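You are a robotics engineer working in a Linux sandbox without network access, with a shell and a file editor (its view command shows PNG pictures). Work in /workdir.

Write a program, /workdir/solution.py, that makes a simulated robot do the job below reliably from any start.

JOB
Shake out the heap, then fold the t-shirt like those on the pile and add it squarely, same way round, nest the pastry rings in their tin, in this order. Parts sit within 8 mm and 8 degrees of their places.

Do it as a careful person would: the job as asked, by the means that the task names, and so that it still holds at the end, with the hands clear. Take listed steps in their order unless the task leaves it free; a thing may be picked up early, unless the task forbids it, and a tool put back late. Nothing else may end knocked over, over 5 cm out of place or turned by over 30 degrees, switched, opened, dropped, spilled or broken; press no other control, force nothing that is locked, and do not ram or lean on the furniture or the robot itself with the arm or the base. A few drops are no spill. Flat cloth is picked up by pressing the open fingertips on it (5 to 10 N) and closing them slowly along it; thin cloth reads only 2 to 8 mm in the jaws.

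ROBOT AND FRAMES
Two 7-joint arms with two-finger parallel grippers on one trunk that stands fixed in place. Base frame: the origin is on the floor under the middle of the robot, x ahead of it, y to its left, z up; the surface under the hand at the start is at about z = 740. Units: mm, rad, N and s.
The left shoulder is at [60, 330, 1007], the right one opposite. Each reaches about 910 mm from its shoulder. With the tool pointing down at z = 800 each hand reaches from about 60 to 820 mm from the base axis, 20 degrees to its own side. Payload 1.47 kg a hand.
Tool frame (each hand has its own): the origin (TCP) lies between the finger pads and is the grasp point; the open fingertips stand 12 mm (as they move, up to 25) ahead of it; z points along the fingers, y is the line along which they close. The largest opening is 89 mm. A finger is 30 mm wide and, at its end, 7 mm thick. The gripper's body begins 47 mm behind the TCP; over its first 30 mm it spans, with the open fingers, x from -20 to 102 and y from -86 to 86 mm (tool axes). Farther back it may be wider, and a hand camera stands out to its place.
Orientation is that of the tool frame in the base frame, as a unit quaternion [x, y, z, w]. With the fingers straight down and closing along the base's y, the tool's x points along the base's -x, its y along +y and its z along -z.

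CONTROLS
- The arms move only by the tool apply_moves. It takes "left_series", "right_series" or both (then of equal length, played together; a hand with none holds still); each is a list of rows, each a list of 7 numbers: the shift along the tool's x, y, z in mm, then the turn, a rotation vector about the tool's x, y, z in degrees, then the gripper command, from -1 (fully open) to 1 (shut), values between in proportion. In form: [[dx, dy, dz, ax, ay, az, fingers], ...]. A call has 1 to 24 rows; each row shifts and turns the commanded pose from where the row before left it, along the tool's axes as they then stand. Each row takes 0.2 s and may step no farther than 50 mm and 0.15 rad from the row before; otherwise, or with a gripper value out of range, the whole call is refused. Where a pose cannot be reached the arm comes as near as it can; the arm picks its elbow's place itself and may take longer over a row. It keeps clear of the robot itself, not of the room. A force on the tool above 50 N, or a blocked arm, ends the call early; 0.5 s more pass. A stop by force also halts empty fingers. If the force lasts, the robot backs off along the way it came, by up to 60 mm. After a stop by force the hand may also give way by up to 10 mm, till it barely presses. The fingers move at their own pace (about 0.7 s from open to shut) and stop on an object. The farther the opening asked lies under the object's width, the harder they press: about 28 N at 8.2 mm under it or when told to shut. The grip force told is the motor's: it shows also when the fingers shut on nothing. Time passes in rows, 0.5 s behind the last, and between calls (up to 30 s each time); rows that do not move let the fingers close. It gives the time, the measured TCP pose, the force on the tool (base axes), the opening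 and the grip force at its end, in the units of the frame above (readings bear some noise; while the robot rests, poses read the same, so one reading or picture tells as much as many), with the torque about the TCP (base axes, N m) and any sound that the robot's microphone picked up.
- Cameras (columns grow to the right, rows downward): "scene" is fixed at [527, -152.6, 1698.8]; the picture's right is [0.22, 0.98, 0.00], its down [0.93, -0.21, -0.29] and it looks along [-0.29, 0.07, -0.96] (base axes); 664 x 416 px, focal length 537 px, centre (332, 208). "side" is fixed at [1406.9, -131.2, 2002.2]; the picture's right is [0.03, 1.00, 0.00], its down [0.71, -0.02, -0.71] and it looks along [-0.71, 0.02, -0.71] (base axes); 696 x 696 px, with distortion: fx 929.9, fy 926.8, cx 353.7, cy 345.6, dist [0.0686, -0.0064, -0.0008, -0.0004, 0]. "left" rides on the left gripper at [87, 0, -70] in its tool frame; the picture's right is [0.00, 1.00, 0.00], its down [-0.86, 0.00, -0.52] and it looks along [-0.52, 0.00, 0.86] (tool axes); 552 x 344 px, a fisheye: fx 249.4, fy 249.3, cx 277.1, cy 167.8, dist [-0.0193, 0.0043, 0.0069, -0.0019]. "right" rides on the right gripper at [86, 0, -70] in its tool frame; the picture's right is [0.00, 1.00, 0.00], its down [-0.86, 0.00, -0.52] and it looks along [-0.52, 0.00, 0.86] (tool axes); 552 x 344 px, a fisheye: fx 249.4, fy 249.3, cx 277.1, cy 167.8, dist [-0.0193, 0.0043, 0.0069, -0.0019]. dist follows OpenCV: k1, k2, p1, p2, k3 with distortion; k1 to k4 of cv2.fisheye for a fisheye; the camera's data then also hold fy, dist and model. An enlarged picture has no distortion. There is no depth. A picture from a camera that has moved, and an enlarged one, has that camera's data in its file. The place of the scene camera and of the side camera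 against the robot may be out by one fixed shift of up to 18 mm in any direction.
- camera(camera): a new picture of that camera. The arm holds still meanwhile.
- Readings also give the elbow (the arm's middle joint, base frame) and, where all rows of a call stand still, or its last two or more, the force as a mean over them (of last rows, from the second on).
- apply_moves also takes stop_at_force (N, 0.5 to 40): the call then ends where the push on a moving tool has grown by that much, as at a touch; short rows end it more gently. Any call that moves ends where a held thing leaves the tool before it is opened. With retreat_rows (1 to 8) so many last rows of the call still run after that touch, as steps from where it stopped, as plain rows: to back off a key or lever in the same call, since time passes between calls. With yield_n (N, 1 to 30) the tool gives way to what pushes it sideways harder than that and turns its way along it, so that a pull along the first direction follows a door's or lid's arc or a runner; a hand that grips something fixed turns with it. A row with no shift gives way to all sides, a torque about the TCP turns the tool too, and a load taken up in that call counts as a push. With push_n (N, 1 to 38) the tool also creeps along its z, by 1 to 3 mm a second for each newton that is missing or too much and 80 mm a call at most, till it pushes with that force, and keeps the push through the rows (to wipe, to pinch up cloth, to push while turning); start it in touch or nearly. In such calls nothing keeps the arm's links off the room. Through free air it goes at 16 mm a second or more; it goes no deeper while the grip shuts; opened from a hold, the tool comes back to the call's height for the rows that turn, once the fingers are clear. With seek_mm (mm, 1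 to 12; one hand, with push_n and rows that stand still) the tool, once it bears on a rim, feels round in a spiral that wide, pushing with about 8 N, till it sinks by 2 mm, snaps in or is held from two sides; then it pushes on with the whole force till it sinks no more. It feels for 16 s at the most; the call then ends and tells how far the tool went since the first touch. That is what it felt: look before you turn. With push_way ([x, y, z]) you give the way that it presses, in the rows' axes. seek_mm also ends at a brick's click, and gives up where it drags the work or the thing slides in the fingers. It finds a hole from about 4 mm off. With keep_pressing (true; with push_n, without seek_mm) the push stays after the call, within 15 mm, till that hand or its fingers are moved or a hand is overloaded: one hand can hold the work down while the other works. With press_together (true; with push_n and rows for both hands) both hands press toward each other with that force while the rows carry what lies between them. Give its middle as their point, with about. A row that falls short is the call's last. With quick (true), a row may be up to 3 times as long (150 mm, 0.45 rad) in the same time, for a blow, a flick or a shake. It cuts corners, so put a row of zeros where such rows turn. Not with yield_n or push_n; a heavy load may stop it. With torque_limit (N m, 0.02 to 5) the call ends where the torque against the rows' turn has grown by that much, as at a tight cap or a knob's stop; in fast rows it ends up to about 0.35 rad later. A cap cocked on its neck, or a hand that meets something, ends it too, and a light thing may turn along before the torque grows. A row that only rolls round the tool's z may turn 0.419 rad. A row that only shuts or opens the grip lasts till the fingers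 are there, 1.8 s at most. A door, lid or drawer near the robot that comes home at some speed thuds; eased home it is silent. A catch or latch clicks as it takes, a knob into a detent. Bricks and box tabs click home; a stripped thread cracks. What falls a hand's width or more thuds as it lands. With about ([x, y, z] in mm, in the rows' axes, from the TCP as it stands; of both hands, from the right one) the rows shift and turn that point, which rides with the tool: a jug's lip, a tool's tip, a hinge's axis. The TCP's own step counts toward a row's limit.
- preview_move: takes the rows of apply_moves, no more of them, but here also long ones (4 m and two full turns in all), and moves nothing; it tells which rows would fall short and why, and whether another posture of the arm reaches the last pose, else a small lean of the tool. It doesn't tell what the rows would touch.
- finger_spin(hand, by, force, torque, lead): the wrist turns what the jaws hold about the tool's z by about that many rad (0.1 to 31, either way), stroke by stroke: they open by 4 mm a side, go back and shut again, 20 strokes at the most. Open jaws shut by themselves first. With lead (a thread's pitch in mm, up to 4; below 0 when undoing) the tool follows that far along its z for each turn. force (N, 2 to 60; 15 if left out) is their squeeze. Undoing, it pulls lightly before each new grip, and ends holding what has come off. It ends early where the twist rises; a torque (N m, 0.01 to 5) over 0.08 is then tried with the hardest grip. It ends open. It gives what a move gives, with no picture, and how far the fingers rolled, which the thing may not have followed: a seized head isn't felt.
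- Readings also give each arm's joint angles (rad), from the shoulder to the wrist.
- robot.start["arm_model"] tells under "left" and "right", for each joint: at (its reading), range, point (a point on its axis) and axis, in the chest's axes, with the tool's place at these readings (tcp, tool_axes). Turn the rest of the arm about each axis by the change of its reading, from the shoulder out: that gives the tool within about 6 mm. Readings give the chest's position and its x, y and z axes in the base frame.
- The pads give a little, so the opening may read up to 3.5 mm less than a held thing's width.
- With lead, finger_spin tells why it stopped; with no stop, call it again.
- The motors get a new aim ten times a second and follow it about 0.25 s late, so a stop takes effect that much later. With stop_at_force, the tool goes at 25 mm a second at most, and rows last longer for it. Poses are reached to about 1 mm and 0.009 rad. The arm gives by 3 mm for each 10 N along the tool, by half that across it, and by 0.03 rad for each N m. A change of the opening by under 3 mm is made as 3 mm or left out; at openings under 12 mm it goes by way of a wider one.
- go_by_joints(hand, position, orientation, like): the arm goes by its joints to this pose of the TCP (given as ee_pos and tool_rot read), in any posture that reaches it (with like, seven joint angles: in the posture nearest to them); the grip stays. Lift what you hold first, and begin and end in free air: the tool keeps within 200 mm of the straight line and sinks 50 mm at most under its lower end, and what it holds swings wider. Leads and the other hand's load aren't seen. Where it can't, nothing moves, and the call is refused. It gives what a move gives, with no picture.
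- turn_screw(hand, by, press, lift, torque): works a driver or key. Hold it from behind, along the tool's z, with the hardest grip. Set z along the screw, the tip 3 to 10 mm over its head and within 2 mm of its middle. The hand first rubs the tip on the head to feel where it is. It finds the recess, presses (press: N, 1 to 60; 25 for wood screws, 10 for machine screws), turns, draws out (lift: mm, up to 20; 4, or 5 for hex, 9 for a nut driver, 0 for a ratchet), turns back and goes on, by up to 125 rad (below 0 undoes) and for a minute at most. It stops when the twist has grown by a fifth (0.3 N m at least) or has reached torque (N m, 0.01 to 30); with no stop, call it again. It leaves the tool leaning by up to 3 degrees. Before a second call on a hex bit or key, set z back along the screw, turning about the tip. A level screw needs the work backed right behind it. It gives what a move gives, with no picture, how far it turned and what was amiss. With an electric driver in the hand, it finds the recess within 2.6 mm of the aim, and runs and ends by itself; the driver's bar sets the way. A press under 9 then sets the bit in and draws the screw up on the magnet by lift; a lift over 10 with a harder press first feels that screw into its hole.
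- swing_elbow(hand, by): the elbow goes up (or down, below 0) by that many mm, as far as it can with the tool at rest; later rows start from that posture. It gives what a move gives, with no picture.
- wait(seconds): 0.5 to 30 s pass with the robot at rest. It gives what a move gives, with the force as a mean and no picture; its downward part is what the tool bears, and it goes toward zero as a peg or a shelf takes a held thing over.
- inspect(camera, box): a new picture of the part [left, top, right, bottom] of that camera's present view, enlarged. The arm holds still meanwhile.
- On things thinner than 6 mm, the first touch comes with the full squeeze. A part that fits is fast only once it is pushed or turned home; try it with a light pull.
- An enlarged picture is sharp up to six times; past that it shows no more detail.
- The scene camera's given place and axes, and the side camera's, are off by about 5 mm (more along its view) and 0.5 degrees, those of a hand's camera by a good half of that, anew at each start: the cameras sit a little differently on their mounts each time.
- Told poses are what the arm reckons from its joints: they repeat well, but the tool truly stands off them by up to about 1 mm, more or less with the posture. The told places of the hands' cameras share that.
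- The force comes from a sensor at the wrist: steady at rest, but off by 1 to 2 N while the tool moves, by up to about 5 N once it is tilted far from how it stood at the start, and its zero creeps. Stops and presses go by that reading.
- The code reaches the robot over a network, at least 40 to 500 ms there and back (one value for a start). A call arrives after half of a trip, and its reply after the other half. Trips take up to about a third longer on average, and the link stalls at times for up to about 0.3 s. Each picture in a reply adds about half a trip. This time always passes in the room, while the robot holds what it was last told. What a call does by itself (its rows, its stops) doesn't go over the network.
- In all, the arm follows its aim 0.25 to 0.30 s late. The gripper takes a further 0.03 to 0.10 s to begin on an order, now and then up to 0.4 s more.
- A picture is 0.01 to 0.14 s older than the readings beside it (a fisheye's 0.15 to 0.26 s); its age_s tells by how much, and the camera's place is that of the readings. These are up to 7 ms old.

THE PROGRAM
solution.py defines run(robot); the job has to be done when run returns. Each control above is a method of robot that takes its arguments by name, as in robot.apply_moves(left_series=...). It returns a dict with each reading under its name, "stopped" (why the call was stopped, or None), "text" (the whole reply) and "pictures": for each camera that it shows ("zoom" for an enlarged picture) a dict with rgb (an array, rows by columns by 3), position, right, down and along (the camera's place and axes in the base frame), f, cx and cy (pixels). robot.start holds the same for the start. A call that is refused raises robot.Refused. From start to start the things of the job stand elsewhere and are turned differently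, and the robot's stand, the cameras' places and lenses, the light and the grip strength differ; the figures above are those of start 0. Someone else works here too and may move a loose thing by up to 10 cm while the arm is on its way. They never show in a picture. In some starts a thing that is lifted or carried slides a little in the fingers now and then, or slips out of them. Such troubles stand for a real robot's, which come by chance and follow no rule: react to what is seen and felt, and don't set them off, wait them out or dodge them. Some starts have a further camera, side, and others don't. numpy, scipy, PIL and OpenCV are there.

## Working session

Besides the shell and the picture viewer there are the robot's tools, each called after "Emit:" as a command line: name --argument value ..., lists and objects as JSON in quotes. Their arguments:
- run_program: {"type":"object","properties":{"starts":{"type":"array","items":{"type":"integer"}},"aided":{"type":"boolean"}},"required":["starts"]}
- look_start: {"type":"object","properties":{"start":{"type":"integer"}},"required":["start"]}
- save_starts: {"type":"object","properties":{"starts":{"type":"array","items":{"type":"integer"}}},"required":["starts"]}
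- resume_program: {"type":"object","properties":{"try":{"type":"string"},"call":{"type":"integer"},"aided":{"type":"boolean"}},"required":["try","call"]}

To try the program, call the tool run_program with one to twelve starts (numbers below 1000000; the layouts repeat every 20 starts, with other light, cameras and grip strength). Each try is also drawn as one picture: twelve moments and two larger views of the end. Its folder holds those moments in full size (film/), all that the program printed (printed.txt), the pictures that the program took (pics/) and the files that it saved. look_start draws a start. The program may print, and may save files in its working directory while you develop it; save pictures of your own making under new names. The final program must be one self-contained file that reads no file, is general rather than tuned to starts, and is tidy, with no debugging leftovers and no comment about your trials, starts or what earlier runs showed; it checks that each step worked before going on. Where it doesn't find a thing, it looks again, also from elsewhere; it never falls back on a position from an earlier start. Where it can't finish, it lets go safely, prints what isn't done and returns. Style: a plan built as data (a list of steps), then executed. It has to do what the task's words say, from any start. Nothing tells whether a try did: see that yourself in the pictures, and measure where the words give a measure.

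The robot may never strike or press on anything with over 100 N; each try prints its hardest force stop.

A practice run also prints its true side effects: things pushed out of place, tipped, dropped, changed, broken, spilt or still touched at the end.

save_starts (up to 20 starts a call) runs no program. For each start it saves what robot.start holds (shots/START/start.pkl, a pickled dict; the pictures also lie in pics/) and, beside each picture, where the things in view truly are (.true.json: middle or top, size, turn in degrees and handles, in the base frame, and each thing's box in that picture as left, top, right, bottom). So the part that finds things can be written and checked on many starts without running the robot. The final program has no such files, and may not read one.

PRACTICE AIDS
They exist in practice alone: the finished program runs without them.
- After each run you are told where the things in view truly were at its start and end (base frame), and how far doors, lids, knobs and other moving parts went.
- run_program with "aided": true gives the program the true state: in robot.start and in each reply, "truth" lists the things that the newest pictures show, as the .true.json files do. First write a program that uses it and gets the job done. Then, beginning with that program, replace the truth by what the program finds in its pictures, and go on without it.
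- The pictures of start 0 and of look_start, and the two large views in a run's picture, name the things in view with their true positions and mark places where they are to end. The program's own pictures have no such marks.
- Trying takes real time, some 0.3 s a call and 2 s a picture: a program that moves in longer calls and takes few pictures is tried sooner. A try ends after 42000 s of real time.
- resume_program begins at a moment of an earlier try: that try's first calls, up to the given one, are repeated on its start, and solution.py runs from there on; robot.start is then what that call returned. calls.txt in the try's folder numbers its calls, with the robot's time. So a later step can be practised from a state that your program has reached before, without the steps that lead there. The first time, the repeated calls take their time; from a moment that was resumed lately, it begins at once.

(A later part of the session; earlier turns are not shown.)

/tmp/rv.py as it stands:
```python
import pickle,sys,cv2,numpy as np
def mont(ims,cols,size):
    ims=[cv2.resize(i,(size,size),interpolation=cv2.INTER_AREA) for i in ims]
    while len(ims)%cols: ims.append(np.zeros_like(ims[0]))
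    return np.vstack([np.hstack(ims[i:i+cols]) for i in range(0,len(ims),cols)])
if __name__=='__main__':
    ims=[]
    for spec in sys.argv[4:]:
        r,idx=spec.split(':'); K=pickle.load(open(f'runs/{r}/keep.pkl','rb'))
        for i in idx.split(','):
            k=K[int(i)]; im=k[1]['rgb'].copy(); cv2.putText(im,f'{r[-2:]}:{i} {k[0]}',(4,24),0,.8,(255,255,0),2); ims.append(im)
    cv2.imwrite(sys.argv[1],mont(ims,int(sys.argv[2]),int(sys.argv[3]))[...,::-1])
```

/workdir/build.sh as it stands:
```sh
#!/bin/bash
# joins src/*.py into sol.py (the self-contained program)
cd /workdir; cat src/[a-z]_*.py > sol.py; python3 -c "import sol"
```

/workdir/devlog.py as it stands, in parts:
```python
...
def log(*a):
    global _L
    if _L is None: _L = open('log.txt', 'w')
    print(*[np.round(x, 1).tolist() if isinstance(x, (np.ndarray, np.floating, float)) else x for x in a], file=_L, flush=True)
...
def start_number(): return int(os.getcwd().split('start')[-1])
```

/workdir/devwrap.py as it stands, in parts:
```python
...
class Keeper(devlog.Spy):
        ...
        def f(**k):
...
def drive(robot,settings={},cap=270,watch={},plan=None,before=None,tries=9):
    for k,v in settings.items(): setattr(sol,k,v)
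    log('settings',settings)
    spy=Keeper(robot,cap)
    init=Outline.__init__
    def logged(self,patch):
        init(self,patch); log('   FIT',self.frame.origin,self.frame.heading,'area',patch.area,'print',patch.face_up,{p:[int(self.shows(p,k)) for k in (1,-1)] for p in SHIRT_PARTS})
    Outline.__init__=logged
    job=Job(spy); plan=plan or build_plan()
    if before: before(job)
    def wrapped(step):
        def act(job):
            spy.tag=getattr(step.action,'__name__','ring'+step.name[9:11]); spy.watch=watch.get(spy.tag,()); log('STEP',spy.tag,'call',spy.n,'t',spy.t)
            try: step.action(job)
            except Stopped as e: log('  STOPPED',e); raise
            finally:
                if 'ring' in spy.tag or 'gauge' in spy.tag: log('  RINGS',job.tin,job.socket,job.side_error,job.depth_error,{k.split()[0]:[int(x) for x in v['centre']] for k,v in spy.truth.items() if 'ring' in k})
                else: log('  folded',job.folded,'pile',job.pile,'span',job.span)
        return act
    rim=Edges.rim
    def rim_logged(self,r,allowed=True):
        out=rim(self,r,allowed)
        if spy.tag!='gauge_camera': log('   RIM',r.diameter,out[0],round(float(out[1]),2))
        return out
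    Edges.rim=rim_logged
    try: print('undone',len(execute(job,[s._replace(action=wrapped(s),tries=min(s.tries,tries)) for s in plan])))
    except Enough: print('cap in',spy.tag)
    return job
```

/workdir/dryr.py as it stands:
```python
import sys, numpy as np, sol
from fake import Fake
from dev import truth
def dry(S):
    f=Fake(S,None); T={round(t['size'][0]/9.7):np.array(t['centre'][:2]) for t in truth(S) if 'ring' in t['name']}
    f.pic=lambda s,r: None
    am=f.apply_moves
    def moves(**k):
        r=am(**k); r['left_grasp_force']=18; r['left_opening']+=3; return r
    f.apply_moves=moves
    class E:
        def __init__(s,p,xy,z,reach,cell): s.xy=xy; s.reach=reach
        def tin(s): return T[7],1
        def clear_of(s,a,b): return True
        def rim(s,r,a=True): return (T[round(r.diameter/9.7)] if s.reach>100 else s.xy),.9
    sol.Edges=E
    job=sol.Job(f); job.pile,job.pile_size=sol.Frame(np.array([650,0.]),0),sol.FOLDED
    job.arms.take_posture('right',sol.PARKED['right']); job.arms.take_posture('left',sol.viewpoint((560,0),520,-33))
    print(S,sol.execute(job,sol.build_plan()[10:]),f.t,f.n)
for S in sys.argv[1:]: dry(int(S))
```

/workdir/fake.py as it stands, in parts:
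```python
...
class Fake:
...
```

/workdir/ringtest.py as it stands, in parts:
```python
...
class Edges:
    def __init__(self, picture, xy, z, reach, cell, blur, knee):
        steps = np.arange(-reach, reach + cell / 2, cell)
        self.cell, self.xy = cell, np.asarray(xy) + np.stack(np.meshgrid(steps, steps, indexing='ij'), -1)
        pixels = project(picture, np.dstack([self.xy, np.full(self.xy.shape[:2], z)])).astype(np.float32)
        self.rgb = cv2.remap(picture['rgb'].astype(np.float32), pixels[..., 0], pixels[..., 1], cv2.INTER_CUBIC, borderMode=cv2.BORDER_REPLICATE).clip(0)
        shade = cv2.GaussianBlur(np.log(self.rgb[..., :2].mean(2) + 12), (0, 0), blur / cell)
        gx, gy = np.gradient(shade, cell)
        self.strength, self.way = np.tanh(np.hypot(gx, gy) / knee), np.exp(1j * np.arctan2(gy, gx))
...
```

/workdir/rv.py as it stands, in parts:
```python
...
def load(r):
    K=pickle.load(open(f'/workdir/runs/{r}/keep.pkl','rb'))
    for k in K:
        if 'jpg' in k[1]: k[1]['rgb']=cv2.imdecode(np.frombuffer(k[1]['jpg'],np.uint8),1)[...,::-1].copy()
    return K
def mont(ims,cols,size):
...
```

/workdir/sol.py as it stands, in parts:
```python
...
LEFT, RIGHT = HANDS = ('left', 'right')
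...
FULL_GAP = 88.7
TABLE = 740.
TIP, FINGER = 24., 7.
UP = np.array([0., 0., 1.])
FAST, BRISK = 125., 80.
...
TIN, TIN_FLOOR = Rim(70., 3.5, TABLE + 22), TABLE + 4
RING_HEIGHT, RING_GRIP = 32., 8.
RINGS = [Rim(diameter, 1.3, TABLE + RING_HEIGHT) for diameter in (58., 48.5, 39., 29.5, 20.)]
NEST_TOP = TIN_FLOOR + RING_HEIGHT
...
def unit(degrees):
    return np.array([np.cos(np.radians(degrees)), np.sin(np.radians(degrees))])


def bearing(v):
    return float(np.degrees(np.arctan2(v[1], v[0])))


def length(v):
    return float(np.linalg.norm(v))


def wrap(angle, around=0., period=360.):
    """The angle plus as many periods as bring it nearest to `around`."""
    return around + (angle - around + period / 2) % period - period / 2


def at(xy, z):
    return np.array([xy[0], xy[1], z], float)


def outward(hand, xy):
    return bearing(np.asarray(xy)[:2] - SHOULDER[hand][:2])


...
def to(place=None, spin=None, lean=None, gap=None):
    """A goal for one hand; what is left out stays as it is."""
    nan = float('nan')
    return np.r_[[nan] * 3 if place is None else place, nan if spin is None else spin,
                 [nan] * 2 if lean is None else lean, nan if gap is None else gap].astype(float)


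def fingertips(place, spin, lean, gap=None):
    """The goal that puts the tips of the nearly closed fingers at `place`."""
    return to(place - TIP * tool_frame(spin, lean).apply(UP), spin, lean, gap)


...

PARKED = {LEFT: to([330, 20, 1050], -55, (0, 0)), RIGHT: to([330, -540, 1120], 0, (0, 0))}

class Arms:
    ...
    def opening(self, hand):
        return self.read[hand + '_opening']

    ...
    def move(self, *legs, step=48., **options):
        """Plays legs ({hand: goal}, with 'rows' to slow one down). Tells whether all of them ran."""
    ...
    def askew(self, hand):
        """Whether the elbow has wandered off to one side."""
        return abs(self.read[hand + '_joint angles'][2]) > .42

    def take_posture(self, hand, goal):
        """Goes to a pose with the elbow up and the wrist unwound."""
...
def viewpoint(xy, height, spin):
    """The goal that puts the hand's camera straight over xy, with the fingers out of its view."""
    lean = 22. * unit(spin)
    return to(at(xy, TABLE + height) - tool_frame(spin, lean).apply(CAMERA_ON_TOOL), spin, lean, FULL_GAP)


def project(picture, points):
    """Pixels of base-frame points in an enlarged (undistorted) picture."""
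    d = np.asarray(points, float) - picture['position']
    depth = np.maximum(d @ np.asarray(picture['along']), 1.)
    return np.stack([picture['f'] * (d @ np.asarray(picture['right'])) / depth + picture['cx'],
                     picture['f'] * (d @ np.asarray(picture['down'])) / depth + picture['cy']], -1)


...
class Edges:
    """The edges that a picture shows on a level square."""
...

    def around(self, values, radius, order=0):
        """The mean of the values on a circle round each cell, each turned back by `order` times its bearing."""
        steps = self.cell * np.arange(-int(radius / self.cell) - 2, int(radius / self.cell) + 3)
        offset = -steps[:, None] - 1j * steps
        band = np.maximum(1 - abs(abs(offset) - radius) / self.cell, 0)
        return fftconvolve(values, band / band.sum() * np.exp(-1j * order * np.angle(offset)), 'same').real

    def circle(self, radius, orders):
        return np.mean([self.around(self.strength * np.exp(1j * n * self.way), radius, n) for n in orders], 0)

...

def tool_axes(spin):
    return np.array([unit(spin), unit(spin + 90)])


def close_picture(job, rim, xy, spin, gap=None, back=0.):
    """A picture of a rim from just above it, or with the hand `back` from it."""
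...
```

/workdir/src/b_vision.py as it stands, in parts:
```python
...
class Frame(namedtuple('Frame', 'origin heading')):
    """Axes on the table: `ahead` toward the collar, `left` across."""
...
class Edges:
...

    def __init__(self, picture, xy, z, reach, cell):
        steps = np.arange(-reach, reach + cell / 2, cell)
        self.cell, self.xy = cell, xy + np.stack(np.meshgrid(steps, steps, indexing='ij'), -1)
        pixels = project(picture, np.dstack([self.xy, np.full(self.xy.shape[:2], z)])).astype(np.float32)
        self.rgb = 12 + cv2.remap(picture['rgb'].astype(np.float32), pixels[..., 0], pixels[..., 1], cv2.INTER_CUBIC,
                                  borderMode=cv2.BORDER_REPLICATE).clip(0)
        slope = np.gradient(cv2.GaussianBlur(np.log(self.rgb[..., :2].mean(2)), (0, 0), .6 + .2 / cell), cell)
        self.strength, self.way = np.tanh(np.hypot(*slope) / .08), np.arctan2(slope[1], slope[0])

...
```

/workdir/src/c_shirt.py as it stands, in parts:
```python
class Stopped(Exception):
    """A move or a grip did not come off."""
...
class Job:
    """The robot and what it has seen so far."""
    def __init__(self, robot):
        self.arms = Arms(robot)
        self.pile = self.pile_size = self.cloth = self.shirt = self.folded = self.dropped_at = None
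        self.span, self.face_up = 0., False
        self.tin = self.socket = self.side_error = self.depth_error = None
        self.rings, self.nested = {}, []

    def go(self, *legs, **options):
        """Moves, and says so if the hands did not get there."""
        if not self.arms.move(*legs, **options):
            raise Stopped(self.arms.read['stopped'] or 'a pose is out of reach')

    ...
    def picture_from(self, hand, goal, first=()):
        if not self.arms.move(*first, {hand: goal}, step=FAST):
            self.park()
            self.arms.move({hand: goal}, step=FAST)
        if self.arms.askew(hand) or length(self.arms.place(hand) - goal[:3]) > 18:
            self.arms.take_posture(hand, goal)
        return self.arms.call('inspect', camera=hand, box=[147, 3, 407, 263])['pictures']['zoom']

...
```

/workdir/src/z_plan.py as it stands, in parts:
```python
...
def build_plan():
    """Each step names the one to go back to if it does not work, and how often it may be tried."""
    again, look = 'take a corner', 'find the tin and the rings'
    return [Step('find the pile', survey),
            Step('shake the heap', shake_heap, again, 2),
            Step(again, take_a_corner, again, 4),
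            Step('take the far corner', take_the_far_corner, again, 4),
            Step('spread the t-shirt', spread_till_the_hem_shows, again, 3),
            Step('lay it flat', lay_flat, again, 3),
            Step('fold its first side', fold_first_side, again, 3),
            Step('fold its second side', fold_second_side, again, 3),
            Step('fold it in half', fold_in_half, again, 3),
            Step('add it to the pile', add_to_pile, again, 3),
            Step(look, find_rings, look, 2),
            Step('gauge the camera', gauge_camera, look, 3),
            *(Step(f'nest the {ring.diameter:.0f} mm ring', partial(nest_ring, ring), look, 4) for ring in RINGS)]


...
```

```bash
cd /workdir
python3 - <<'E'
p='/workdir/src/b_vision.py'; s=open(p).read()
i=s.index("    def around(self, values")
s=s[:i]+'''    def mean_at(self, values, offsets, weights=1.):
        """For each cell, the weighted mean of the values at these offsets from it."""
        cells = np.round(offsets / self.cell).astype(int)
        middle = abs(cells).max()
        kernel = np.zeros((2 * middle + 1,) * 2, complex)
        np.add.at(kernel, tuple((middle - cells).T), weights)
        return fftconvolve(values, kernel / len(cells), 'same').real

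    def facing(self, offsets, bearings, orders):
        """How well the edges at these offsets face the given ways. Order 1 asks for the brighter side to lie that way."""
        return np.mean([self.mean_at(self.strength * np.exp(1j * n * self.way), offsets, np.exp(-1j * n * np.radians(bearings)))
                        for n in orders], 0)

    def best(self, scores):
        cell = np.unravel_index(np.argmax(scores), scores.shape)
        return self.xy[cell], scores[cell]

    def rim(self, rim, allowed=True):
        """The middle of a rim that is brighter than its inside, and how well it shows, from 0 to 1."""
        inner = self.facing(CIRCLE * (rim.diameter / 2 - rim.wall), AROUND, (1, 2, 4))
        return self.best(allowed * (.7 * inner + .3 * self.facing(CIRCLE * rim.diameter / 2, AROUND, (2, 4))))

    def tin(self):
        blue = np.float32(self.rgb[..., 2] > 1.5 * self.rgb[..., 0])
        return self.best(self.mean_at(blue, CIRCLE * (TIN.diameter - TIN.wall) / 2) - self.mean_at(blue, CIRCLE * (TIN.diameter / 2 + 8)))

    def lying(self, ring, step, allowed=True):
        """The middle, score and axis of a ring on its side: an oblong whose shading runs along its axis."""
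        line, both = np.linspace(-.8, .8, 17), (-1, 1)
        half = np.array([RING_HEIGHT, ring.diameter]) / 2

        def fit(axis):
            sides, ends, body = (np.array(points) * half @ axes(axis) for points in (
                [(a, b) for a in line for b in both], [(a, b) for a in both for b in line], [(.8 * a, b) for a in line for b in line]))
            scores = [self.facing(sides, axis + 90, [2]), self.facing(ends, axis, [2]), self.facing(body, axis + 90, [2]) + .3]
            return *self.best(allowed * np.prod(np.clip(scores, 0, 1), 0)), axis
        return max(map(fit, np.arange(0., 180., step)), key=lambda found: found[1])

    def clear_of(self, xy, distance):
        return np.linalg.norm(self.xy - xy, axis=2) > distance

'''
open(p,'w').write(s)
p='/workdir/src/a_motion.py'; s=open(p).read()
s=s.replace('''def bearing(v):''','''def axes(degrees):
    return np.array([unit(degrees), unit(degrees + 90)])


def bearing(v):''')
s=s.replace("PARKED = {","AROUND = np.arange(360.)\nCIRCLE = unit(AROUND).T\nPARKED = {")
open(p,'w').write(s)
p='/workdir/src/d_rings.py'; s=open(p).read()
s=s.replace('''def tool_axes(spin):
    return np.array([unit(spin), unit(spin + 90)])


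''','').replace('tool_axes','axes')
open(p,'w').write(s)
E
./build.sh; cat > /tmp/t3.py <<'E'
from sol import *
import rv, ringtest, time
def arr(p): return {a:np.array(b) for a,b in p.items() if a!='jpg'}
S=[]
for r,name,ring in (('013_start32','small',RINGS[3]),('013_start34','medium',RINGS[2])):
    for k in rv.load(r)[-6:-3]: S.append((r,arr(k[1]),k[2],name,ring))
for s,name,ring in ((1,'small',RINGS[3]),(3,'large',RINGS[1])):
    K=ringtest.load(s)
    for k in K:
        if k[2][name+' pastry ring']['tilt']>80 and k[0].split()[0] in('over','after'): S.append((str(s)+k[0],k[1],k[2],name,ring))
for r,p,tr,name,ring in S:
    t=tr[name+' pastry ring']; c=np.array(t['centre'][:2]); t0=time.time()
    u=project(p,t['centre'])
    if u.min()<30 or u.max()>520: continue
    e=Edges(p,np.array([400.,0.]),TABLE+ring.diameter/2,230,1.)
    free=e.clear_of(tr['ring tin']['centre'][:2],45)&(e.xy[...,0]>225)&(e.xy[...,1]<185)
    a=e.lying(ring,10,~e.clear_of(c,15)); b=e.lying(ring,10,free&e.clear_of(c,30))
    print(r,np.round(a[0]-c),round(a[1],2),a[2],'yaw',t['yaw'],'| other',b[0],round(b[1],2),'h',round(p['position'][2]-740),round(time.time()-t0))
E
python3 /tmp/t3.py
```

```text
Traceback (most recent call last):
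  File "/tmp/t3.py", line 6, in <module>
    for k in rv.load(r)[-6:-3]: S.append((r,arr(k[1]),k[2],name,ring))
             ^^^^^^^
AttributeError: module 'rv' has no attribute 'load'
```

```bash
cd /workdir; rm -f /tmp/rv.py; python3 /tmp/t3.py
```

```text
013_start32 [ 0. -2.] 0.21 0.0 yaw -88.0 | other [356. -25.] 0.09 h 439 2
013_start32 [-2.  0.] 0.2 0.0 yaw -88.0 | other [357. -23.] 0.09 h 499 2
013_start32 [-1.  0.] 0.2 0.0 yaw -88.0 | other [352. -23.] 0.08 h 400 2
013_start34 [-2. -8.] 0.12 60.0 yaw -31.0 | other [573. -28.] 0.05 h 439 2
013_start34 [-2. -6.] 0.23 60.0 yaw -31.0 | other [568. -31.] 0.06 h 499 2
013_start34 [-8. -5.] 0.13 60.0 yaw -31.0 | other [489. 152.] 0.06 h 399 2
1after small [ 3. -8.] 0.2 20.0 yaw 111.0 | other [455. 101.] 0.06 h 200 2
1after smallest [ 2. -7.] 0.25 20.0 yaw 111.0 | other [454. 100.] 0.07 h 199 2
3after large [ 2. -3.] 0.09 60.0 yaw -31.0 | other [305.  21.] 0.04 h 200 2
3over medium [ 1. -2.] 0.09 60.0 yaw -31.0 | other [252.  60.] 0.08 h 200 2
3after medium [-2.  1.] 0.14 60.0 yaw -31.0 | other [249.  10.] 0.04 h 199 2
3after small [-2.  0.] 0.09 60.0 yaw -31.0 | other [518. -51.] 0.06 h 199 2
3over smallest [-3. -8.] 0.03 60.0 yaw -31.0 | other [226.  56.] 0.06 h 200 2
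3after smallest [ 4. -2.] 0.11 60.0 yaw -31.0 | other [ 227. -136.] 0.05 h 199 2
```

```bash
cd /workdir; cat >> /tmp/t3.py <<'E'
E
sed -i '/^for r,p,tr,name,ring in S:/,$d' /tmp/t3.py; cp /tmp/t3.py lyingset.py; cat > /tmp/t4.py <<'E'
from lyingset import *
ims=[]
for r,p,tr,name,ring in S:
    t=tr[name+' pastry ring']; c=np.array(t['centre'][:2]); u=project(p,t['centre'])
    if u.min()<30 or u.max()>520: continue
    e=Edges(p,c,TABLE+ring.diameter/2,50,.5); im=np.uint8((e.rgb-12).clip(0,255)).copy()
    q=np.array([(1,1),(1,-1),(-1,-1),(-1,1)])*[16,ring.diameter/2]@axes(t['yaw']+90)
    for x in q: cv2.circle(im,tuple(np.int32(x[::-1]*2+100)),1,(255,0,0),-1)
    ims.append(im)
cv2.imwrite('/tmp/a.png',rv.mont(ims,7,220)[...,::-1])
E
python3 /tmp/t4.py
```

```text
(no output)
```

View /tmp/a.png

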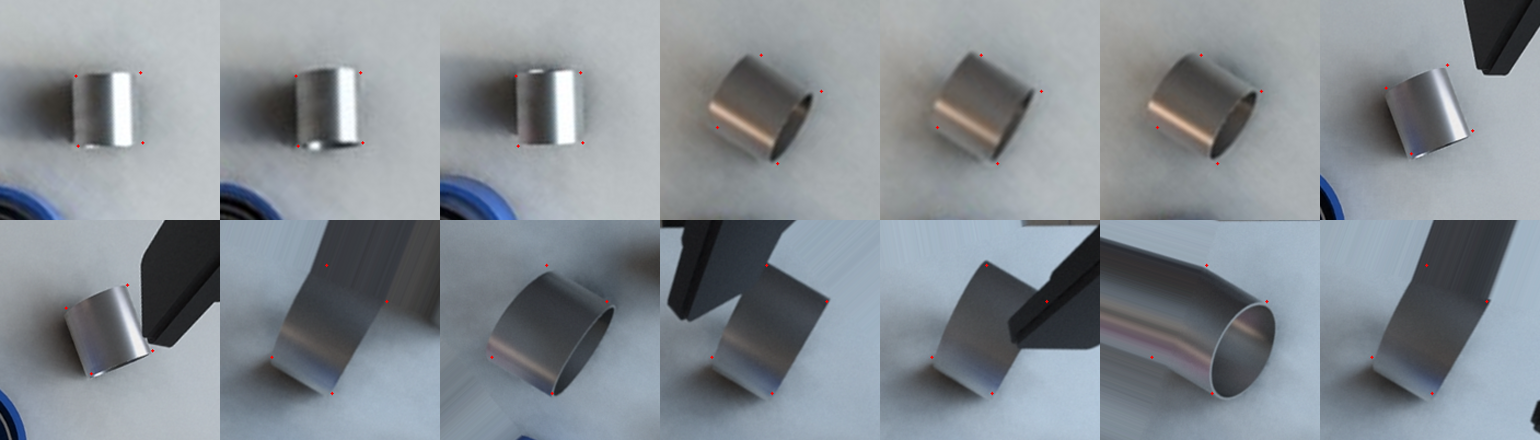

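```bash
cd /workdir; python3 - <<'E'
p='/workdir/src/b_vision.py'; s=open(p).read()
i=s.index("    def lying(self"); j=s.index("    def clear_of(self")
s=s[:i]+'''    def lying(self, ring, step, allowed=True):
        """The middle, score and axis of a ring on its side: two arches, joined by shading that runs along its axis."""
        arch = ring.diameter / 2 * unit(np.linspace(15, 165, 31)).T
        rise = arch[:, 1:] / (self.eye[2] - arch[:, 1:])

        def fit(axis):
            def seen(along):
                points = along * RING_HEIGHT / 2 * unit(axis) + arch[:, :1] * unit(axis + 90)
                return points + (points - self.eye[:2]) * rise
            ends = [self.facing(end, np.degrees(np.arctan2(*np.gradient(end, axis=0).T[::-1])) + 90, (2, 4)) for end in (seen(-1), seen(1))]
            lines = np.linspace(-.75, .75, 9)
            sides = np.array([(a * RING_HEIGHT, b * ring.diameter) for a in lines for b in (-1, 1)]) / 2 @ axes(axis)
            runs = self.facing(np.vstack([seen(a) for a in lines]), axis + 90, [2]) + self.facing(sides, axis + 90, (2, 4)) / 2
            return *self.best(allowed * np.cbrt(np.prod(np.clip([*ends, runs], 0, 1), 0))), axis
        return max(map(fit, np.arange(0., 180., step)), key=lambda found: found[1])

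'''+s[j:]
s=s.replace("        pixels = project(picture, np.dstack([self.xy, np.full(self.xy.shape[:2], z)])).astype(np.float32)\n        self.rgb = 12","        self.eye = picture['position'] - at(xy, z)\n        pixels = project(picture, np.dstack([self.xy, np.full(self.xy.shape[:2], z)])).astype(np.float32)\n        self.rgb = 12")
s=s.replace("np.tanh(np.hypot(*slope) / .08)","np.tanh(np.hypot(*slope) / knee)").replace("z, reach, cell):\n        steps","z, reach, cell, knee=.08):\n        steps")
open(p,'w').write(s)
E
./build.sh; cat > /tmp/t4.py <<'E'
from lyingset import *
for knee in (.06,.025):
 for r,p,tr,name,ring in [S[i] for i in range(len(S))]:
    t=tr[name+' pastry ring']; c=np.array(t['centre'][:2]); u=project(p,t['centre']); t0=time.time()
    if u.min()<60 or u.max()>490: continue
    F=[]
    for x in np.arange(270,560,90.):
        for y in np.arange(-130,170,90.):
            e=Edges(p,np.array([x,y]),TABLE+ring.diameter/2,85,1.,knee)
            free=e.clear_of(tr['ring tin']['centre'][:2],45)&(abs(e.xy-[x,y]).max(2)<=45)
            F.append(e.lying(ring,10,free))
    a=max([f for f in F if length(f[0]-c)<20] or [(c,0,0)],key=lambda f:f[1]); b=max([f for f in F if length(f[0]-c)>=30],key=lambda f:f[1])
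    print(r,np.round(a[0]-c),round(a[1],2),a[2],'yaw',t['yaw'],'| other',b[0],round(b[1],2),'h',round(p['position'][2]-740),round(time.time()-t0))
E
python3 /tmp/t4.py
```

```text
013_start32 [  0. -15.] 0.56 0.0 yaw -88.0 | other [250.   0.] 0.2 h 439 6
013_start32 [ 0. -1.] 0.54 0.0 yaw -88.0 | other [254.   5.] 0.29 h 499 5
013_start32 [-2.  2.] 0.48 10.0 yaw -88.0 | other [244.   2.] 0.25 h 400 5
013_start34 [ 1. -5.] 0.52 60.0 yaw -31.0 | other [565. -31.] 0.24 h 439 5
013_start34 [-1. -4.] 0.52 60.0 yaw -31.0 | other [565. -30.] 0.3 h 499 5
013_start34 [-1. -1.] 0.51 60.0 yaw -31.0 | other [488. 151.] 0.24 h 399 5
1after small [  7. -13.] 0.58 20.0 yaw 111.0 | other [243.   2.] 0.24 h 200 5
1after smallest [  6. -11.] 0.62 20.0 yaw 111.0 | other [315. -12.] 0.23 h 199 5
3over medium [ 1. 10.] 0.43 60.0 yaw -31.0 | other [249.  65.] 0.33 h 200 6
3after medium [6. 4.] 0.39 50.0 yaw -31.0 | other [364.  40.] 0.26 h 199 6
3after small [5. 3.] 0.47 60.0 yaw -31.0 | other [461.  99.] 0.27 h 199 6
013_start32 [  0. -15.] 0.67 0.0 yaw -88.0 | other [255.   4.] 0.26 h 439 5
013_start32 [ 0. -1.] 0.57 0.0 yaw -88.0 | other [254.   5.] 0.32 h 499 5
013_start32 [-1.  1.] 0.55 0.0 yaw -88.0 | other [244.   2.] 0.28 h 400 5
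013_start34 [ 1. -5.] 0.58 60.0 yaw -31.0 | other [575. -31.] 0.37 h 439 5
013_start34 [-1. -4.] 0.56 60.0 yaw -31.0 | other [565. -30.] 0.41 h 499 5
013_start34 [-1. -1.] 0.59 60.0 yaw -31.0 | other [482. 153.] 0.29 h 399 5
1after small [  7. -13.] 0.73 20.0 yaw 111.0 | other [285.   4.] 0.24 h 200 5
1after smallest [  6. -11.] 0.72 20.0 yaw 111.0 | other [385.  -5.] 0.26 h 199 5
3over medium [-1. 11.] 0.52 60.0 yaw -31.0 | other [261.  65.] 0.37 h 200 6
3after medium [7. 2.] 0.47 60.0 yaw -31.0 | other [379.  27.] 0.31 h 199 6
3after small [5. 3.] 0.57 60.0 yaw -31.0 | other [318. -32.] 0.28 h 199 6
```

```bash
cd /workdir; python3 - <<'E'
p='/workdir/src/b_vision.py'; s=open(p).read()
i=s.index("    def lying(self"); j=s.index("    def clear_of(self")
s=s[:i]+'''    def lying(self, ring, step, allowed=True):
        """The middle, score and axis of a ring on its side: two arches, joined by shading that runs along its axis."""
        lines = np.linspace(-.8, .8, 13)

        def fit(axis):
            def arch(along, across):
                rise = ring.diameter / 2 * np.sqrt(np.maximum(1 - across[:, None] ** 2, 0))
                points = along * RING_HEIGHT / 2 * unit(axis) + across[:, None] * ring.diameter / 2 * unit(axis + 90)
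                return points + (points - self.eye[:2]) * rise / (self.eye[2] - rise)
            across, scores = np.linspace(-.97, .97, 41), []
            for end in (arch(-1, across), arch(1, across)):
                bearings = np.degrees(np.arctan2(*np.gradient(end, axis=0).T[::-1])) + 90
                scores += [self.facing(end[part], bearings[part], (2, 4)) for part in (np.s_[:11], np.s_[-11:])]
            sides = self.facing(np.vstack([arch(a, np.array([-1., 1.])) for a in lines]), axis + 90, (2, 4))
            body = self.facing(np.vstack([arch(a, across) for a in lines]), axis + 90, [2])
            factors = np.clip([*scores, sides, body, body], -.1, 1) + .15
            return *self.best(allowed * np.exp(np.log(factors).mean(0))), axis
        return max(map(fit, np.arange(0., 180., step)), key=lambda found: found[1])

'''+s[j:]
open(p,'w').write(s)
E
./build.sh; sed -i 's/for knee in (.06,.025)/for knee in (.04,)/' /tmp/t4.py; python3 /tmp/t4.py
```

```text
013_start32 [  0. -15.] 0.67 0.0 yaw -88.0 | other [246. -22.] 0.34 h 439 10
013_start32 [ 0. -2.] 0.7 0.0 yaw -88.0 | other [249. -22.] 0.36 h 499 8
013_start32 [-1.  0.] 0.65 0.0 yaw -88.0 | other [562.   2.] 0.36 h 400 8
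013_start34 [ 2. -6.] 0.48 60.0 yaw -31.0 | other [574. -30.] 0.39 h 439 8
013_start34 [ 0. -5.] 0.54 60.0 yaw -31.0 | other [489. 144.] 0.36 h 499 8
013_start34 [-8.  4.] 0.54 50.0 yaw -31.0 | other [488. 151.] 0.36 h 399 8
1after small [  7. -13.] 0.71 20.0 yaw 111.0 | other [307. 185.] 0.37 h 200 8
1after smallest [  6. -12.] 0.71 20.0 yaw 111.0 | other [289. -18.] 0.38 h 199 8
3over medium [-2. 13.] 0.51 50.0 yaw -31.0 | other [ 461. -168.] 0.42 h 200 9
3after medium [6. 2.] 0.49 60.0 yaw -31.0 | other [376.  50.] 0.44 h 199 11
3after small [5. 3.] 0.56 60.0 yaw -31.0 | other [459. 118.] 0.37 h 199 10
```

```bash
cd /workdir; python3 - <<'E'
p='/workdir/src/b_vision.py'; s=open(p).read()
i=s.index("    def tin(self"); j=s.index("    def clear_of(self")
s=s[:i]+'''    def tin(self):
        blue = np.clip(3 * (self.rgb[..., 2] / self.rgb[..., 0] - 1.2), 0, 1)
        return self.best(self.mean_at(blue, CIRCLE * (TIN.diameter - TIN.wall) / 2) - self.mean_at(blue, CIRCLE * (TIN.diameter / 2 + 8)))

    def lying(self, ring, step, allowed):
        """The middle, score and axis of a ring on its side: two arches, joined by shading that runs along its axis."""
        arch, lines = ring.diameter / 2 * unit(np.linspace(15, 165, 31)).T, np.linspace(-.75, .75, 9)
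        rise = arch[:, 1:] / (self.eye[2] - arch[:, 1:])

        def fit(axis):
            def seen(along):
                points = along * RING_HEIGHT / 2 * unit(axis) + arch[:, :1] * unit(axis + 90)
                return points + (points - self.eye[:2]) * rise
            ends = [self.facing(end, np.degrees(np.arctan2(*np.gradient(end, axis=0).T[::-1])) + 90, (2, 4)) for end in (seen(-1), seen(1))]
            sides = np.array([(a * RING_HEIGHT, b * ring.diameter) for a in lines for b in (-1, 1)]) / 2 @ axes(axis)
            runs = self.facing(np.vstack([seen(a) for a in lines]), axis + 90, [2]) + self.facing(sides, axis + 90, (2, 4)) / 2
            return *self.best(allowed * np.cbrt(np.prod(np.clip([*ends, runs], 0, 1), 0))), axis
        return max(map(fit, np.arange(0., 180., step)), key=lambda found: found[1])

'''+s[j:]
s=s.replace("np.tanh(np.hypot(*slope) / knee)","np.tanh(np.hypot(*slope) / .06)").replace("z, reach, cell, knee=.08):","z, reach, cell):")
s=s.replace("        self.cell, self.xy = cell, xy + np.stack","        self.cell, self.xy = cell, np.asarray(xy) + np.stack")
open(p,'w').write(s)
p='/workdir/src/c_shirt.py'; s=open(p).read()
s=s.replace("self.rings, self.nested = {}, []","self.rings, self.nested, self.overviews = {}, [], []")
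open(p,'w').write(s)
E
cat > src/d_rings.py <<'E'


def finger_reach(gap):
    """How far the fingertips stand ahead of the TCP."""
    return TIP - 12 * (gap / FULL_GAP) ** 2.5


def hover(job, goal):
    """Brings the left hand over the rings to a pose just above them."""
    arms = job.arms
    if arms.askew(LEFT):
        job.go({LEFT: to(at(arms.place(LEFT), 930))}, step=BRISK)
        arms.take_posture(LEFT, np.r_[at(goal, 930), goal[3:]])
    level = np.clip(arms.place(LEFT)[2], max(goal[2], 830), 870)
    job.go({LEFT: np.r_[at(goal, level), goal[3:]]}, {LEFT: goal}, step=BRISK)


def close_picture(job):
    return job.arms.call('inspect', camera=LEFT, box=[137, 20, 417, 300])['pictures']['zoom']


def locate(job, rim, xy, spin):
    """Where a rim lies that is expected at xy, seen from just above it; None if it is not there."""
    hover(job, to(at(xy, rim.top + 58), spin, (0, 0), rim.diameter + 16))
    found, score = Edges(close_picture(job), xy, rim.top + job.depth_error, rim.diameter / 2 + 16, .25).rim(rim)
    return found - job.side_error @ axes(spin) if score > .66 else None


def find_rings(job):
    """Finds the tin and, largest first, the rings that stand outside it."""
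    job.go({RIGHT: PARKED[RIGHT]}, step=FAST)
    wanted, job.rings, job.overviews, job.tin, job.socket = RINGS[len(job.nested):], {}, [], None, None
    for xy, height in (((380, 40), 460), ((410, -110), 460), ((340, 110), 400)):
        lift = {LEFT: to(at(job.arms.place(LEFT), max(job.arms.place(LEFT)[2], 900)))}
        job.overviews.append(job.picture_from(LEFT, viewpoint(xy, height, outward(LEFT, xy)), [lift]))
        edges = Edges(job.overviews[-1], (400., -30.), RINGS[0].top, 300, 1.)
        if job.tin is None:
            place, score = edges.tin()
            if score < .45:
                continue
            job.tin = place
        for ring in (ring for ring in wanted if ring not in job.rings):
            place, score = edges.rim(ring, bare_table(job, edges))
            if score > .62:
                job.rings[ring] = place
        if len(job.rings) == len(wanted):
            break
    if job.tin is None:
        raise Stopped('the tin is not to be seen')


def obstacles(job):
    """The tin, the standing rings and the near end of the pile, each as a middle and a radius."""
    corners = job.pile.corners(job.pile_size - 40)
    return ([(place, rim.diameter / 2) for rim, place in [(TIN, job.tin), *job.rings.items()]]
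            + [(place, 20.) for a, b in ((0, 2), (2, 3), (3, 1)) for place in np.linspace(corners[a], corners[b], 7)])


def bare_table(job, edges):
    return np.all([edges.clear_of(place, radius + 9) for place, radius in obstacles(job)], 0)


def room(job, places, but=None):
    return min(np.linalg.norm(places - place, axis=-1).min() - radius for place, radius in obstacles(job) if place is not but)


def gauge_camera(job):
    """Looks at one ring from opposite sides: its size and its two places tell how the camera sits on the hand."""
    if job.side_error is not None:
        return
    if not job.rings:
        raise Stopped('no ring is to be seen')
    (ring, xy), pictures = max(job.rings.items(), key=lambda item: item[0].diameter), []
    spins = outward(LEFT, xy) + np.array([-90., 90.])
    for spin in spins:
        hover(job, to(at(xy, ring.top + 58), spin, (0, 0), ring.diameter + 16))
        pictures.append(close_picture(job))
    fits = {depth: [Edges(picture, xy, ring.top + depth, 50, .25).rim(ring) for picture in pictures] for depth in np.arange(-15., 12., 1.5)}
    depth = max(fits, key=lambda depth: sum(score for _, score in fits[depth]))
    (first, _), (second, _) = fits[depth]
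    if min(score for _, score in fits[depth]) < .66 or length(first - second) > 24:
        raise Stopped('the ring does not show from both sides')
    job.depth_error, job.side_error = depth, axes(spins[0]) @ (first - second) / 2


def holds_ring(job, ring):
    return -4.5 < job.arms.opening(LEFT) - ring.diameter < 3


def lower(job, goal, pace, *first):
    """Goes down gently. Tells whether the way was free."""
    return job.arms.move(*first, {LEFT: goal, 'step': pace}, stop_at_force=3)


def open_and_lift(job, by=6):
    place = job.arms.place(LEFT)
    job.go({LEFT: to(gap=min(job.arms.opening(LEFT) + by, FULL_GAP))}, {LEFT: to(), 'rows': 2},
           {LEFT: to(at(place, max(place[2] + 10, 835)))})


def set_aside(job, lean):
    """Sets what the left hand holds down on a free part of the table, the fingers leaning by so much."""
    spot = max(np.array([(400., -190.), (330., -230.), (290., -150.), (460., -200.)]), key=lambda xy: min(room(job, xy), 95))
    spin = outward(LEFT, spot)
    job.go({LEFT: to(job.arms.place(LEFT) + 60 * UP)}, {LEFT: fingertips(at(spot, 830), spin, lean * unit(spin))})
    lower(job, fingertips(at(spot, TABLE + 12), spin, lean * unit(spin)), 4.)
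    open_and_lift(job, 22)


def find_fallen(job, ring):
    """The middle and the axis of a ring that lies on its side, or None."""
    def fit(picture, xy, reach, step):
        edges = Edges(picture, xy, TABLE + ring.diameter / 2, reach + 40, 1.)
        return edges.lying(ring, step, bare_table(job, edges) & ~edges.clear_of(xy, reach))
    tiles = [(x, y) for x in range(260, 560, 90) for y in range(-210, 190, 90)]
    found = sorted((fit(picture, xy, 64, 15) for picture in job.overviews[:2] for xy in tiles), key=lambda found: -found[1])
    for xy in [xy for xy, score, _ in found if score > .33][:3]:
        xy, score, axis = fit(job.picture_from(LEFT, viewpoint(xy, 270, outward(LEFT, xy))), xy, 28, 4)
        if score > .42:
            return xy - job.side_error @ axes(job.arms.pose[LEFT][3]), axis


def recover(job, ring, socket):
    """Deals with a ring that does not stand on the table: it is stood up, or taken off the top of the tin."""
    fallen = find_fallen(job, ring)
    if fallen:
        xy, axis = fallen
        spin = wrap(axis, outward(LEFT, xy), 180)
        tips, lean = at(xy - unit(spin), TABLE + max(ring.diameter / 2 - 5, 7.5)), -20 * unit(spin)
        gap = ring.diameter + np.clip(2 * (room(job, xy + np.outer((1, -1), unit(spin + 90)) * ring.diameter / 2) - 12), 16, 40)
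    else:
        tips, spin, lean, gap = at(job.tin, socket.top + 4), outward(LEFT, job.tin), (0, 0), FULL_GAP
    hover(job, fingertips(at(tips, 825), spin, lean, min(gap, FULL_GAP)))
    if lower(job, fingertips(tips, spin, lean), 4.):
        job.go({LEFT: to(gap=11)}, {LEFT: to(), 'rows': 2})
        if job.arms.opening(LEFT) > 15:
            return set_aside(job, 58. if fallen else 0.)
    open_and_lift(job)


def take_ring(job, ring):
    """Grips a standing ring by its top, the fingers turned away from its neighbours. Returns where it stood."""
    xy = job.rings[ring]
    fingers = np.array([(along, side * (ring.diameter / 2 + 16)) for along in (-15, 0, 15) for side in (1, -1)])
    spin = max(outward(LEFT, xy) + np.arange(-90., 91., 10.),
               key=lambda spin: min(room(job, xy + fingers @ axes(spin), xy), 18) - abs(spin - outward(LEFT, xy)) / 40)
    xy = locate(job, ring, xy, spin)
    if xy is None:
        raise Stopped('the ring is no longer where it was')
    grip = at(xy, ring.top - RING_GRIP + finger_reach(ring.diameter))
    if lower(job, to(grip), 5., {LEFT: to(grip + 22 * UP), 'step': 5.}):
        job.go({LEFT: to(grip, gap=ring.diameter - 9)}, {LEFT: to()})
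        if holds_ring(job, ring):
            return xy
    open_and_lift(job)
    raise Stopped('the fingers did not get hold of the ring')


def insert(job, ring, socket, aim, foot):
    """Lowers the held ring, whose foot is `foot` under the TCP, into the socket. On a rim it lifts and tries beside."""
    arms, entry = job.arms, socket.top + foot
    home = max(TIN_FLOOR + 1 + foot, socket.top + 4.5 + finger_reach(ring.diameter))
    for shift in [np.zeros(2)] + [2.2 * unit(turn) for turn in (0, 180, 90, 270)] + [3.8 * unit(turn) for turn in range(0, 360, 45)]:
        xy, above = aim + shift @ axes(arms.pose[LEFT][3]), arms.place(LEFT)[2]
        if shift.any():
            above = max(above, entry) + 4
            job.go({LEFT: to(at(arms.place(LEFT), above))}, {LEFT: to(at(xy, above))})
        if not holds_ring(job, ring):
            raise Stopped('the ring slipped out')
        if lower(job, to(at(xy, home)), 2., {LEFT: to(at(xy, min(above, entry + 6))), 'step': 5.}):
            return
        if arms.place(LEFT)[2] < entry - 9:
            return job.go({LEFT: to(arms.place(LEFT) + 2.5 * UP)})
    raise Stopped('the ring does not go in')


def carry_to_tin(job, ring, socket):
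    arms, spin = job.arms, outward(LEFT, job.tin)
    stand = take_ring(job, ring)
    grip, taken_spin = arms.place(LEFT), arms.pose[LEFT][3]
    toward_middle = .7 * (job.tin - job.socket) / max(length(job.tin - job.socket), 3.)
    aim = job.socket + toward_middle - (stand - grip[:2]) @ unit(taken_spin) * unit(spin)
    level = grip[2] + NEST_TOP - TABLE + 9
    try:
        job.go({LEFT: to(at(grip, level))}, {LEFT: to(at(aim, level), spin)}, step=40)
        tin, score = Edges(close_picture(job), job.tin, TIN.top, 75, 1.).tin()
        if score < .2 or length(tin - job.tin) > 22:
            raise Stopped('the tin has moved')
        insert(job, ring, socket, aim, grip[2] - TABLE)
    except Stopped:
        if holds_ring(job, ring):
            job.go({LEFT: to(at(arms.place(LEFT), level))}, {LEFT: to(at(grip, level), taken_spin)}, step=40)
            lower(job, to(grip), 4.)
        raise
    finally:
        open_and_lift(job)


def nest_ring(ring, job):
    """Puts a ring into the tin, or into the ring that went in before it, and looks whether it sits there."""
    if ring in job.nested:
        return
    socket, spin = job.nested[-1]._replace(top=NEST_TOP) if job.nested else TIN, outward(LEFT, job.tin)
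    if ring in job.rings:
        if job.socket is None:
            job.socket = locate(job, socket, job.tin, spin)
            if job.socket is None:
                raise Stopped('the tin is no longer where it was')
            job.tin = job.socket
        carry_to_tin(job, ring, socket)
    job.socket = locate(job, ring._replace(top=NEST_TOP), job.tin, spin)
    if job.socket is None:
        if ring not in job.rings:
            recover(job, ring, socket)
        raise Stopped('the ring is not in the tin yet')
    job.nested.append(ring)
    job.rings.pop(ring, None)

E
sed -i 's/partial(nest_ring, ring), look, 4)/partial(nest_ring, ring), look, 8)/' src/z_plan.py; ./build.sh
python3 - <<'E'
p='/workdir/devwrap.py'; s=open(p).read()
s=s.replace("    Edges.rim=rim_logged\n","""    Edges.rim=rim_logged
    tin,lying=Edges.tin,Edges.lying
    def tin_logged(self):
        out=tin(self); log('   TIN',out[0],round(float(out[1]),2)); return out
    def lying_logged(self,*a):
        out=lying(self,*a)
        if out[1]>.3: log('   LYING',out[0],round(float(out[1]),2),out[2],a[1])
        return out
    Edges.tin,Edges.lying=tin_logged,lying_logged
""").replace("{k.split()[0]:[int(x) for x in v['centre']] for","{k.split()[0]:[int(x) for x in v['centre']]+[v['tilt'],int(v['yaw'])]*(v['tilt']>5) for")
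open(p,'w').write(s)
E
cat > wrap015.py <<'E'
import sys; sys.path.insert(0,'/workdir')
import devwrap, devlog, sol, numpy as np
def run(robot):
    P=sol.build_plan(); rng=np.random.default_rng(devlog.start_number()); done=set()
    def before(job):
        call=job.arms.call; spy=job.arms.robot
        def c(name,**k):
            rows=k.get('left_series'); o=job.arms.opening('left')
            if name=='apply_moves' and rows and len(k)==1 and len(rows)>=4 and o>15 and job.arms.pose['left'][6]<o-5 and rows[-1][6]==rows[0][6] and rows[0][2]<-10 and spy.tag not in done:
                done.add(spy.tag)
                if rng.random()<.6:
                    n=len(rows)-int(rng.integers(1,min(4,len(rows)-1))); devlog.log('INJECT',n,len(rows))
                    for r in rows[n:]: r[6]=1-2*min(o+7,88)/88.7
            return call(name,**k)
        job.arms.call=c
    devwrap.drive(robot,cap=420,plan=P[:1]+P[10:],before=before)
E
cp wrap015.py solution.py; sed -i 's/r\[.left_opening.\]+=3/r["left_opening"]+=8/; s/        def clear_of(s,a,b): return True/        def clear_of(s,a,b): return np.ones((2,2),bool)\n        def lying(s,r,st,a): return np.array(s.xy,float),.6,30./' dryr.py; python3 dryr.py 5 | cut -c1-200 | tail -5
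python3 - <<'E'
import sys; sys.argv=['x']
import dryr, sol, numpy as np
from fake import Fake
dryr.dry(5); f=Fake(5,lambda s,r:None); f.pic=lambda s,r:None
am=f.apply_moves
def moves(**k):
    r=am(**k); r['left_opening']+=8; return r
f.apply_moves=moves
job=sol.Job(f); job.pile,job.pile_size=sol.Frame(np.array([650,0.]),0),sol.FOLDED; job.side_error=np.zeros(2); job.depth_error=0
job.arms.take_posture('right',sol.PARKED['right']); job.arms.take_posture('left',sol.viewpoint((560,0),520,-33))
sol.find_rings(job); sol.recover(job,sol.RINGS[3],sol.TIN); print(f.t,job.arms.pose); job.overviews=[]; sol.recover(job,sol.RINGS[3],sol.TIN); print(f.t)
E
```

```text
5 [] 92.69999999999999 61
5 [] 92.69999999999999 61
  call 8 clear [93, 72, 57, 50, 50, 37, 26] ((26, 'wrist', 'shoulder'), 7)
  call 9 clear [24, 22, 20, 18, 16, 14, 12, 11, 9, 7, 6, 5, 3, 2, 1, 0, 0, -1, -2] ((-2, 'wrist', 'shoulder'), 19)
  call 10 clear [-2, -2, -2] ((-2, 'wrist', 'shoulder'), 1)
  call 11 reach left 0 3.05 (array([ 389., -173.,  843.]), array([ 0.74,  0.4 ,  0.25,  2.09, -3.05,  0.35,  2.97]))
  call 11 clear [5, 18, 32, 46, 61, 76, 91, 107, 123, 133, 144, 157, 170, 185, 201, 214, 224, 235] ((5, 'wrist', 'shoulder'), 1)
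  call 11 J6 [np.float64(0.08), np.float64(1.56)]
  call 12 reach left 0 3.05 (array([ 389., -173.,  765.]), array([ 0.63,  0.6 ,  0.35,  2.08, -3.05,  0.53,  2.86]))
  call 13 reach left 0 3.05 (array([ 389., -173.,  765.]), array([ 0.63,  0.6 ,  0.35,  2.08, -3.05,  0.53,  2.86]))
24.000000000000004 {'left': array([ 388.9       , -173.        ,  835.        ,  -56.82148834,
         31.74046305,  -48.54423761,   41.0001305 ]), 'right': array([ 330. , -540. , 1120. ,    0. ,    0. ,    0. ,   88.8])}
  call 14 reach left 0 3.05 (array([ 393., -143.,  839.]), array([ 0.8 ,  0.42,  0.14,  1.94, -3.05, -0.04,  3.01]))
  call 14 J6 [np.float64(-1.14), np.float64(1.56)]
  call 15 reach left 0 3.05 (array([405., -54., 845.]), array([ 0.92,  0.82, -0.17,  1.2 , -3.01, -1.13,  3.05]))
  call 15 J6 [np.float64(-1.14), np.float64(1.56)]
  call 16 reach left 0 3.05 (array([405., -54., 790.]), array([ 0.91,  0.89, -0.15,  1.24, -3.01, -1.02,  3.05]))
  call 16 J6 [np.float64(-1.02), np.float64(1.56)]
  call 17 reach left 41 3.05 (array([ 400., -190.,  854.]), array([ 1.17,  1.43, -1.6 ,  0.46, -1.58, -1.63,  2.86]))
  call 17 J6 [np.float64(-1.66), np.float64(1.56)]
  call 18 reach left 41 2.86 (array([ 400., -190.,  850.]), array([ 1.17,  1.43, -1.6 ,  0.46, -1.58, -1.63,  2.86]))
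  call 18 J6 [np.float64(-1.63), np.float64(1.56)]
  call 19 reach left 39 2.86 (array([ 400., -190.,  835.]), array([ 1.17,  1.45, -1.59,  0.46, -1.58, -1.61,  2.86]))
  call 19 J6 [np.float64(-1.61), np.float64(1.56)]
39.4
```

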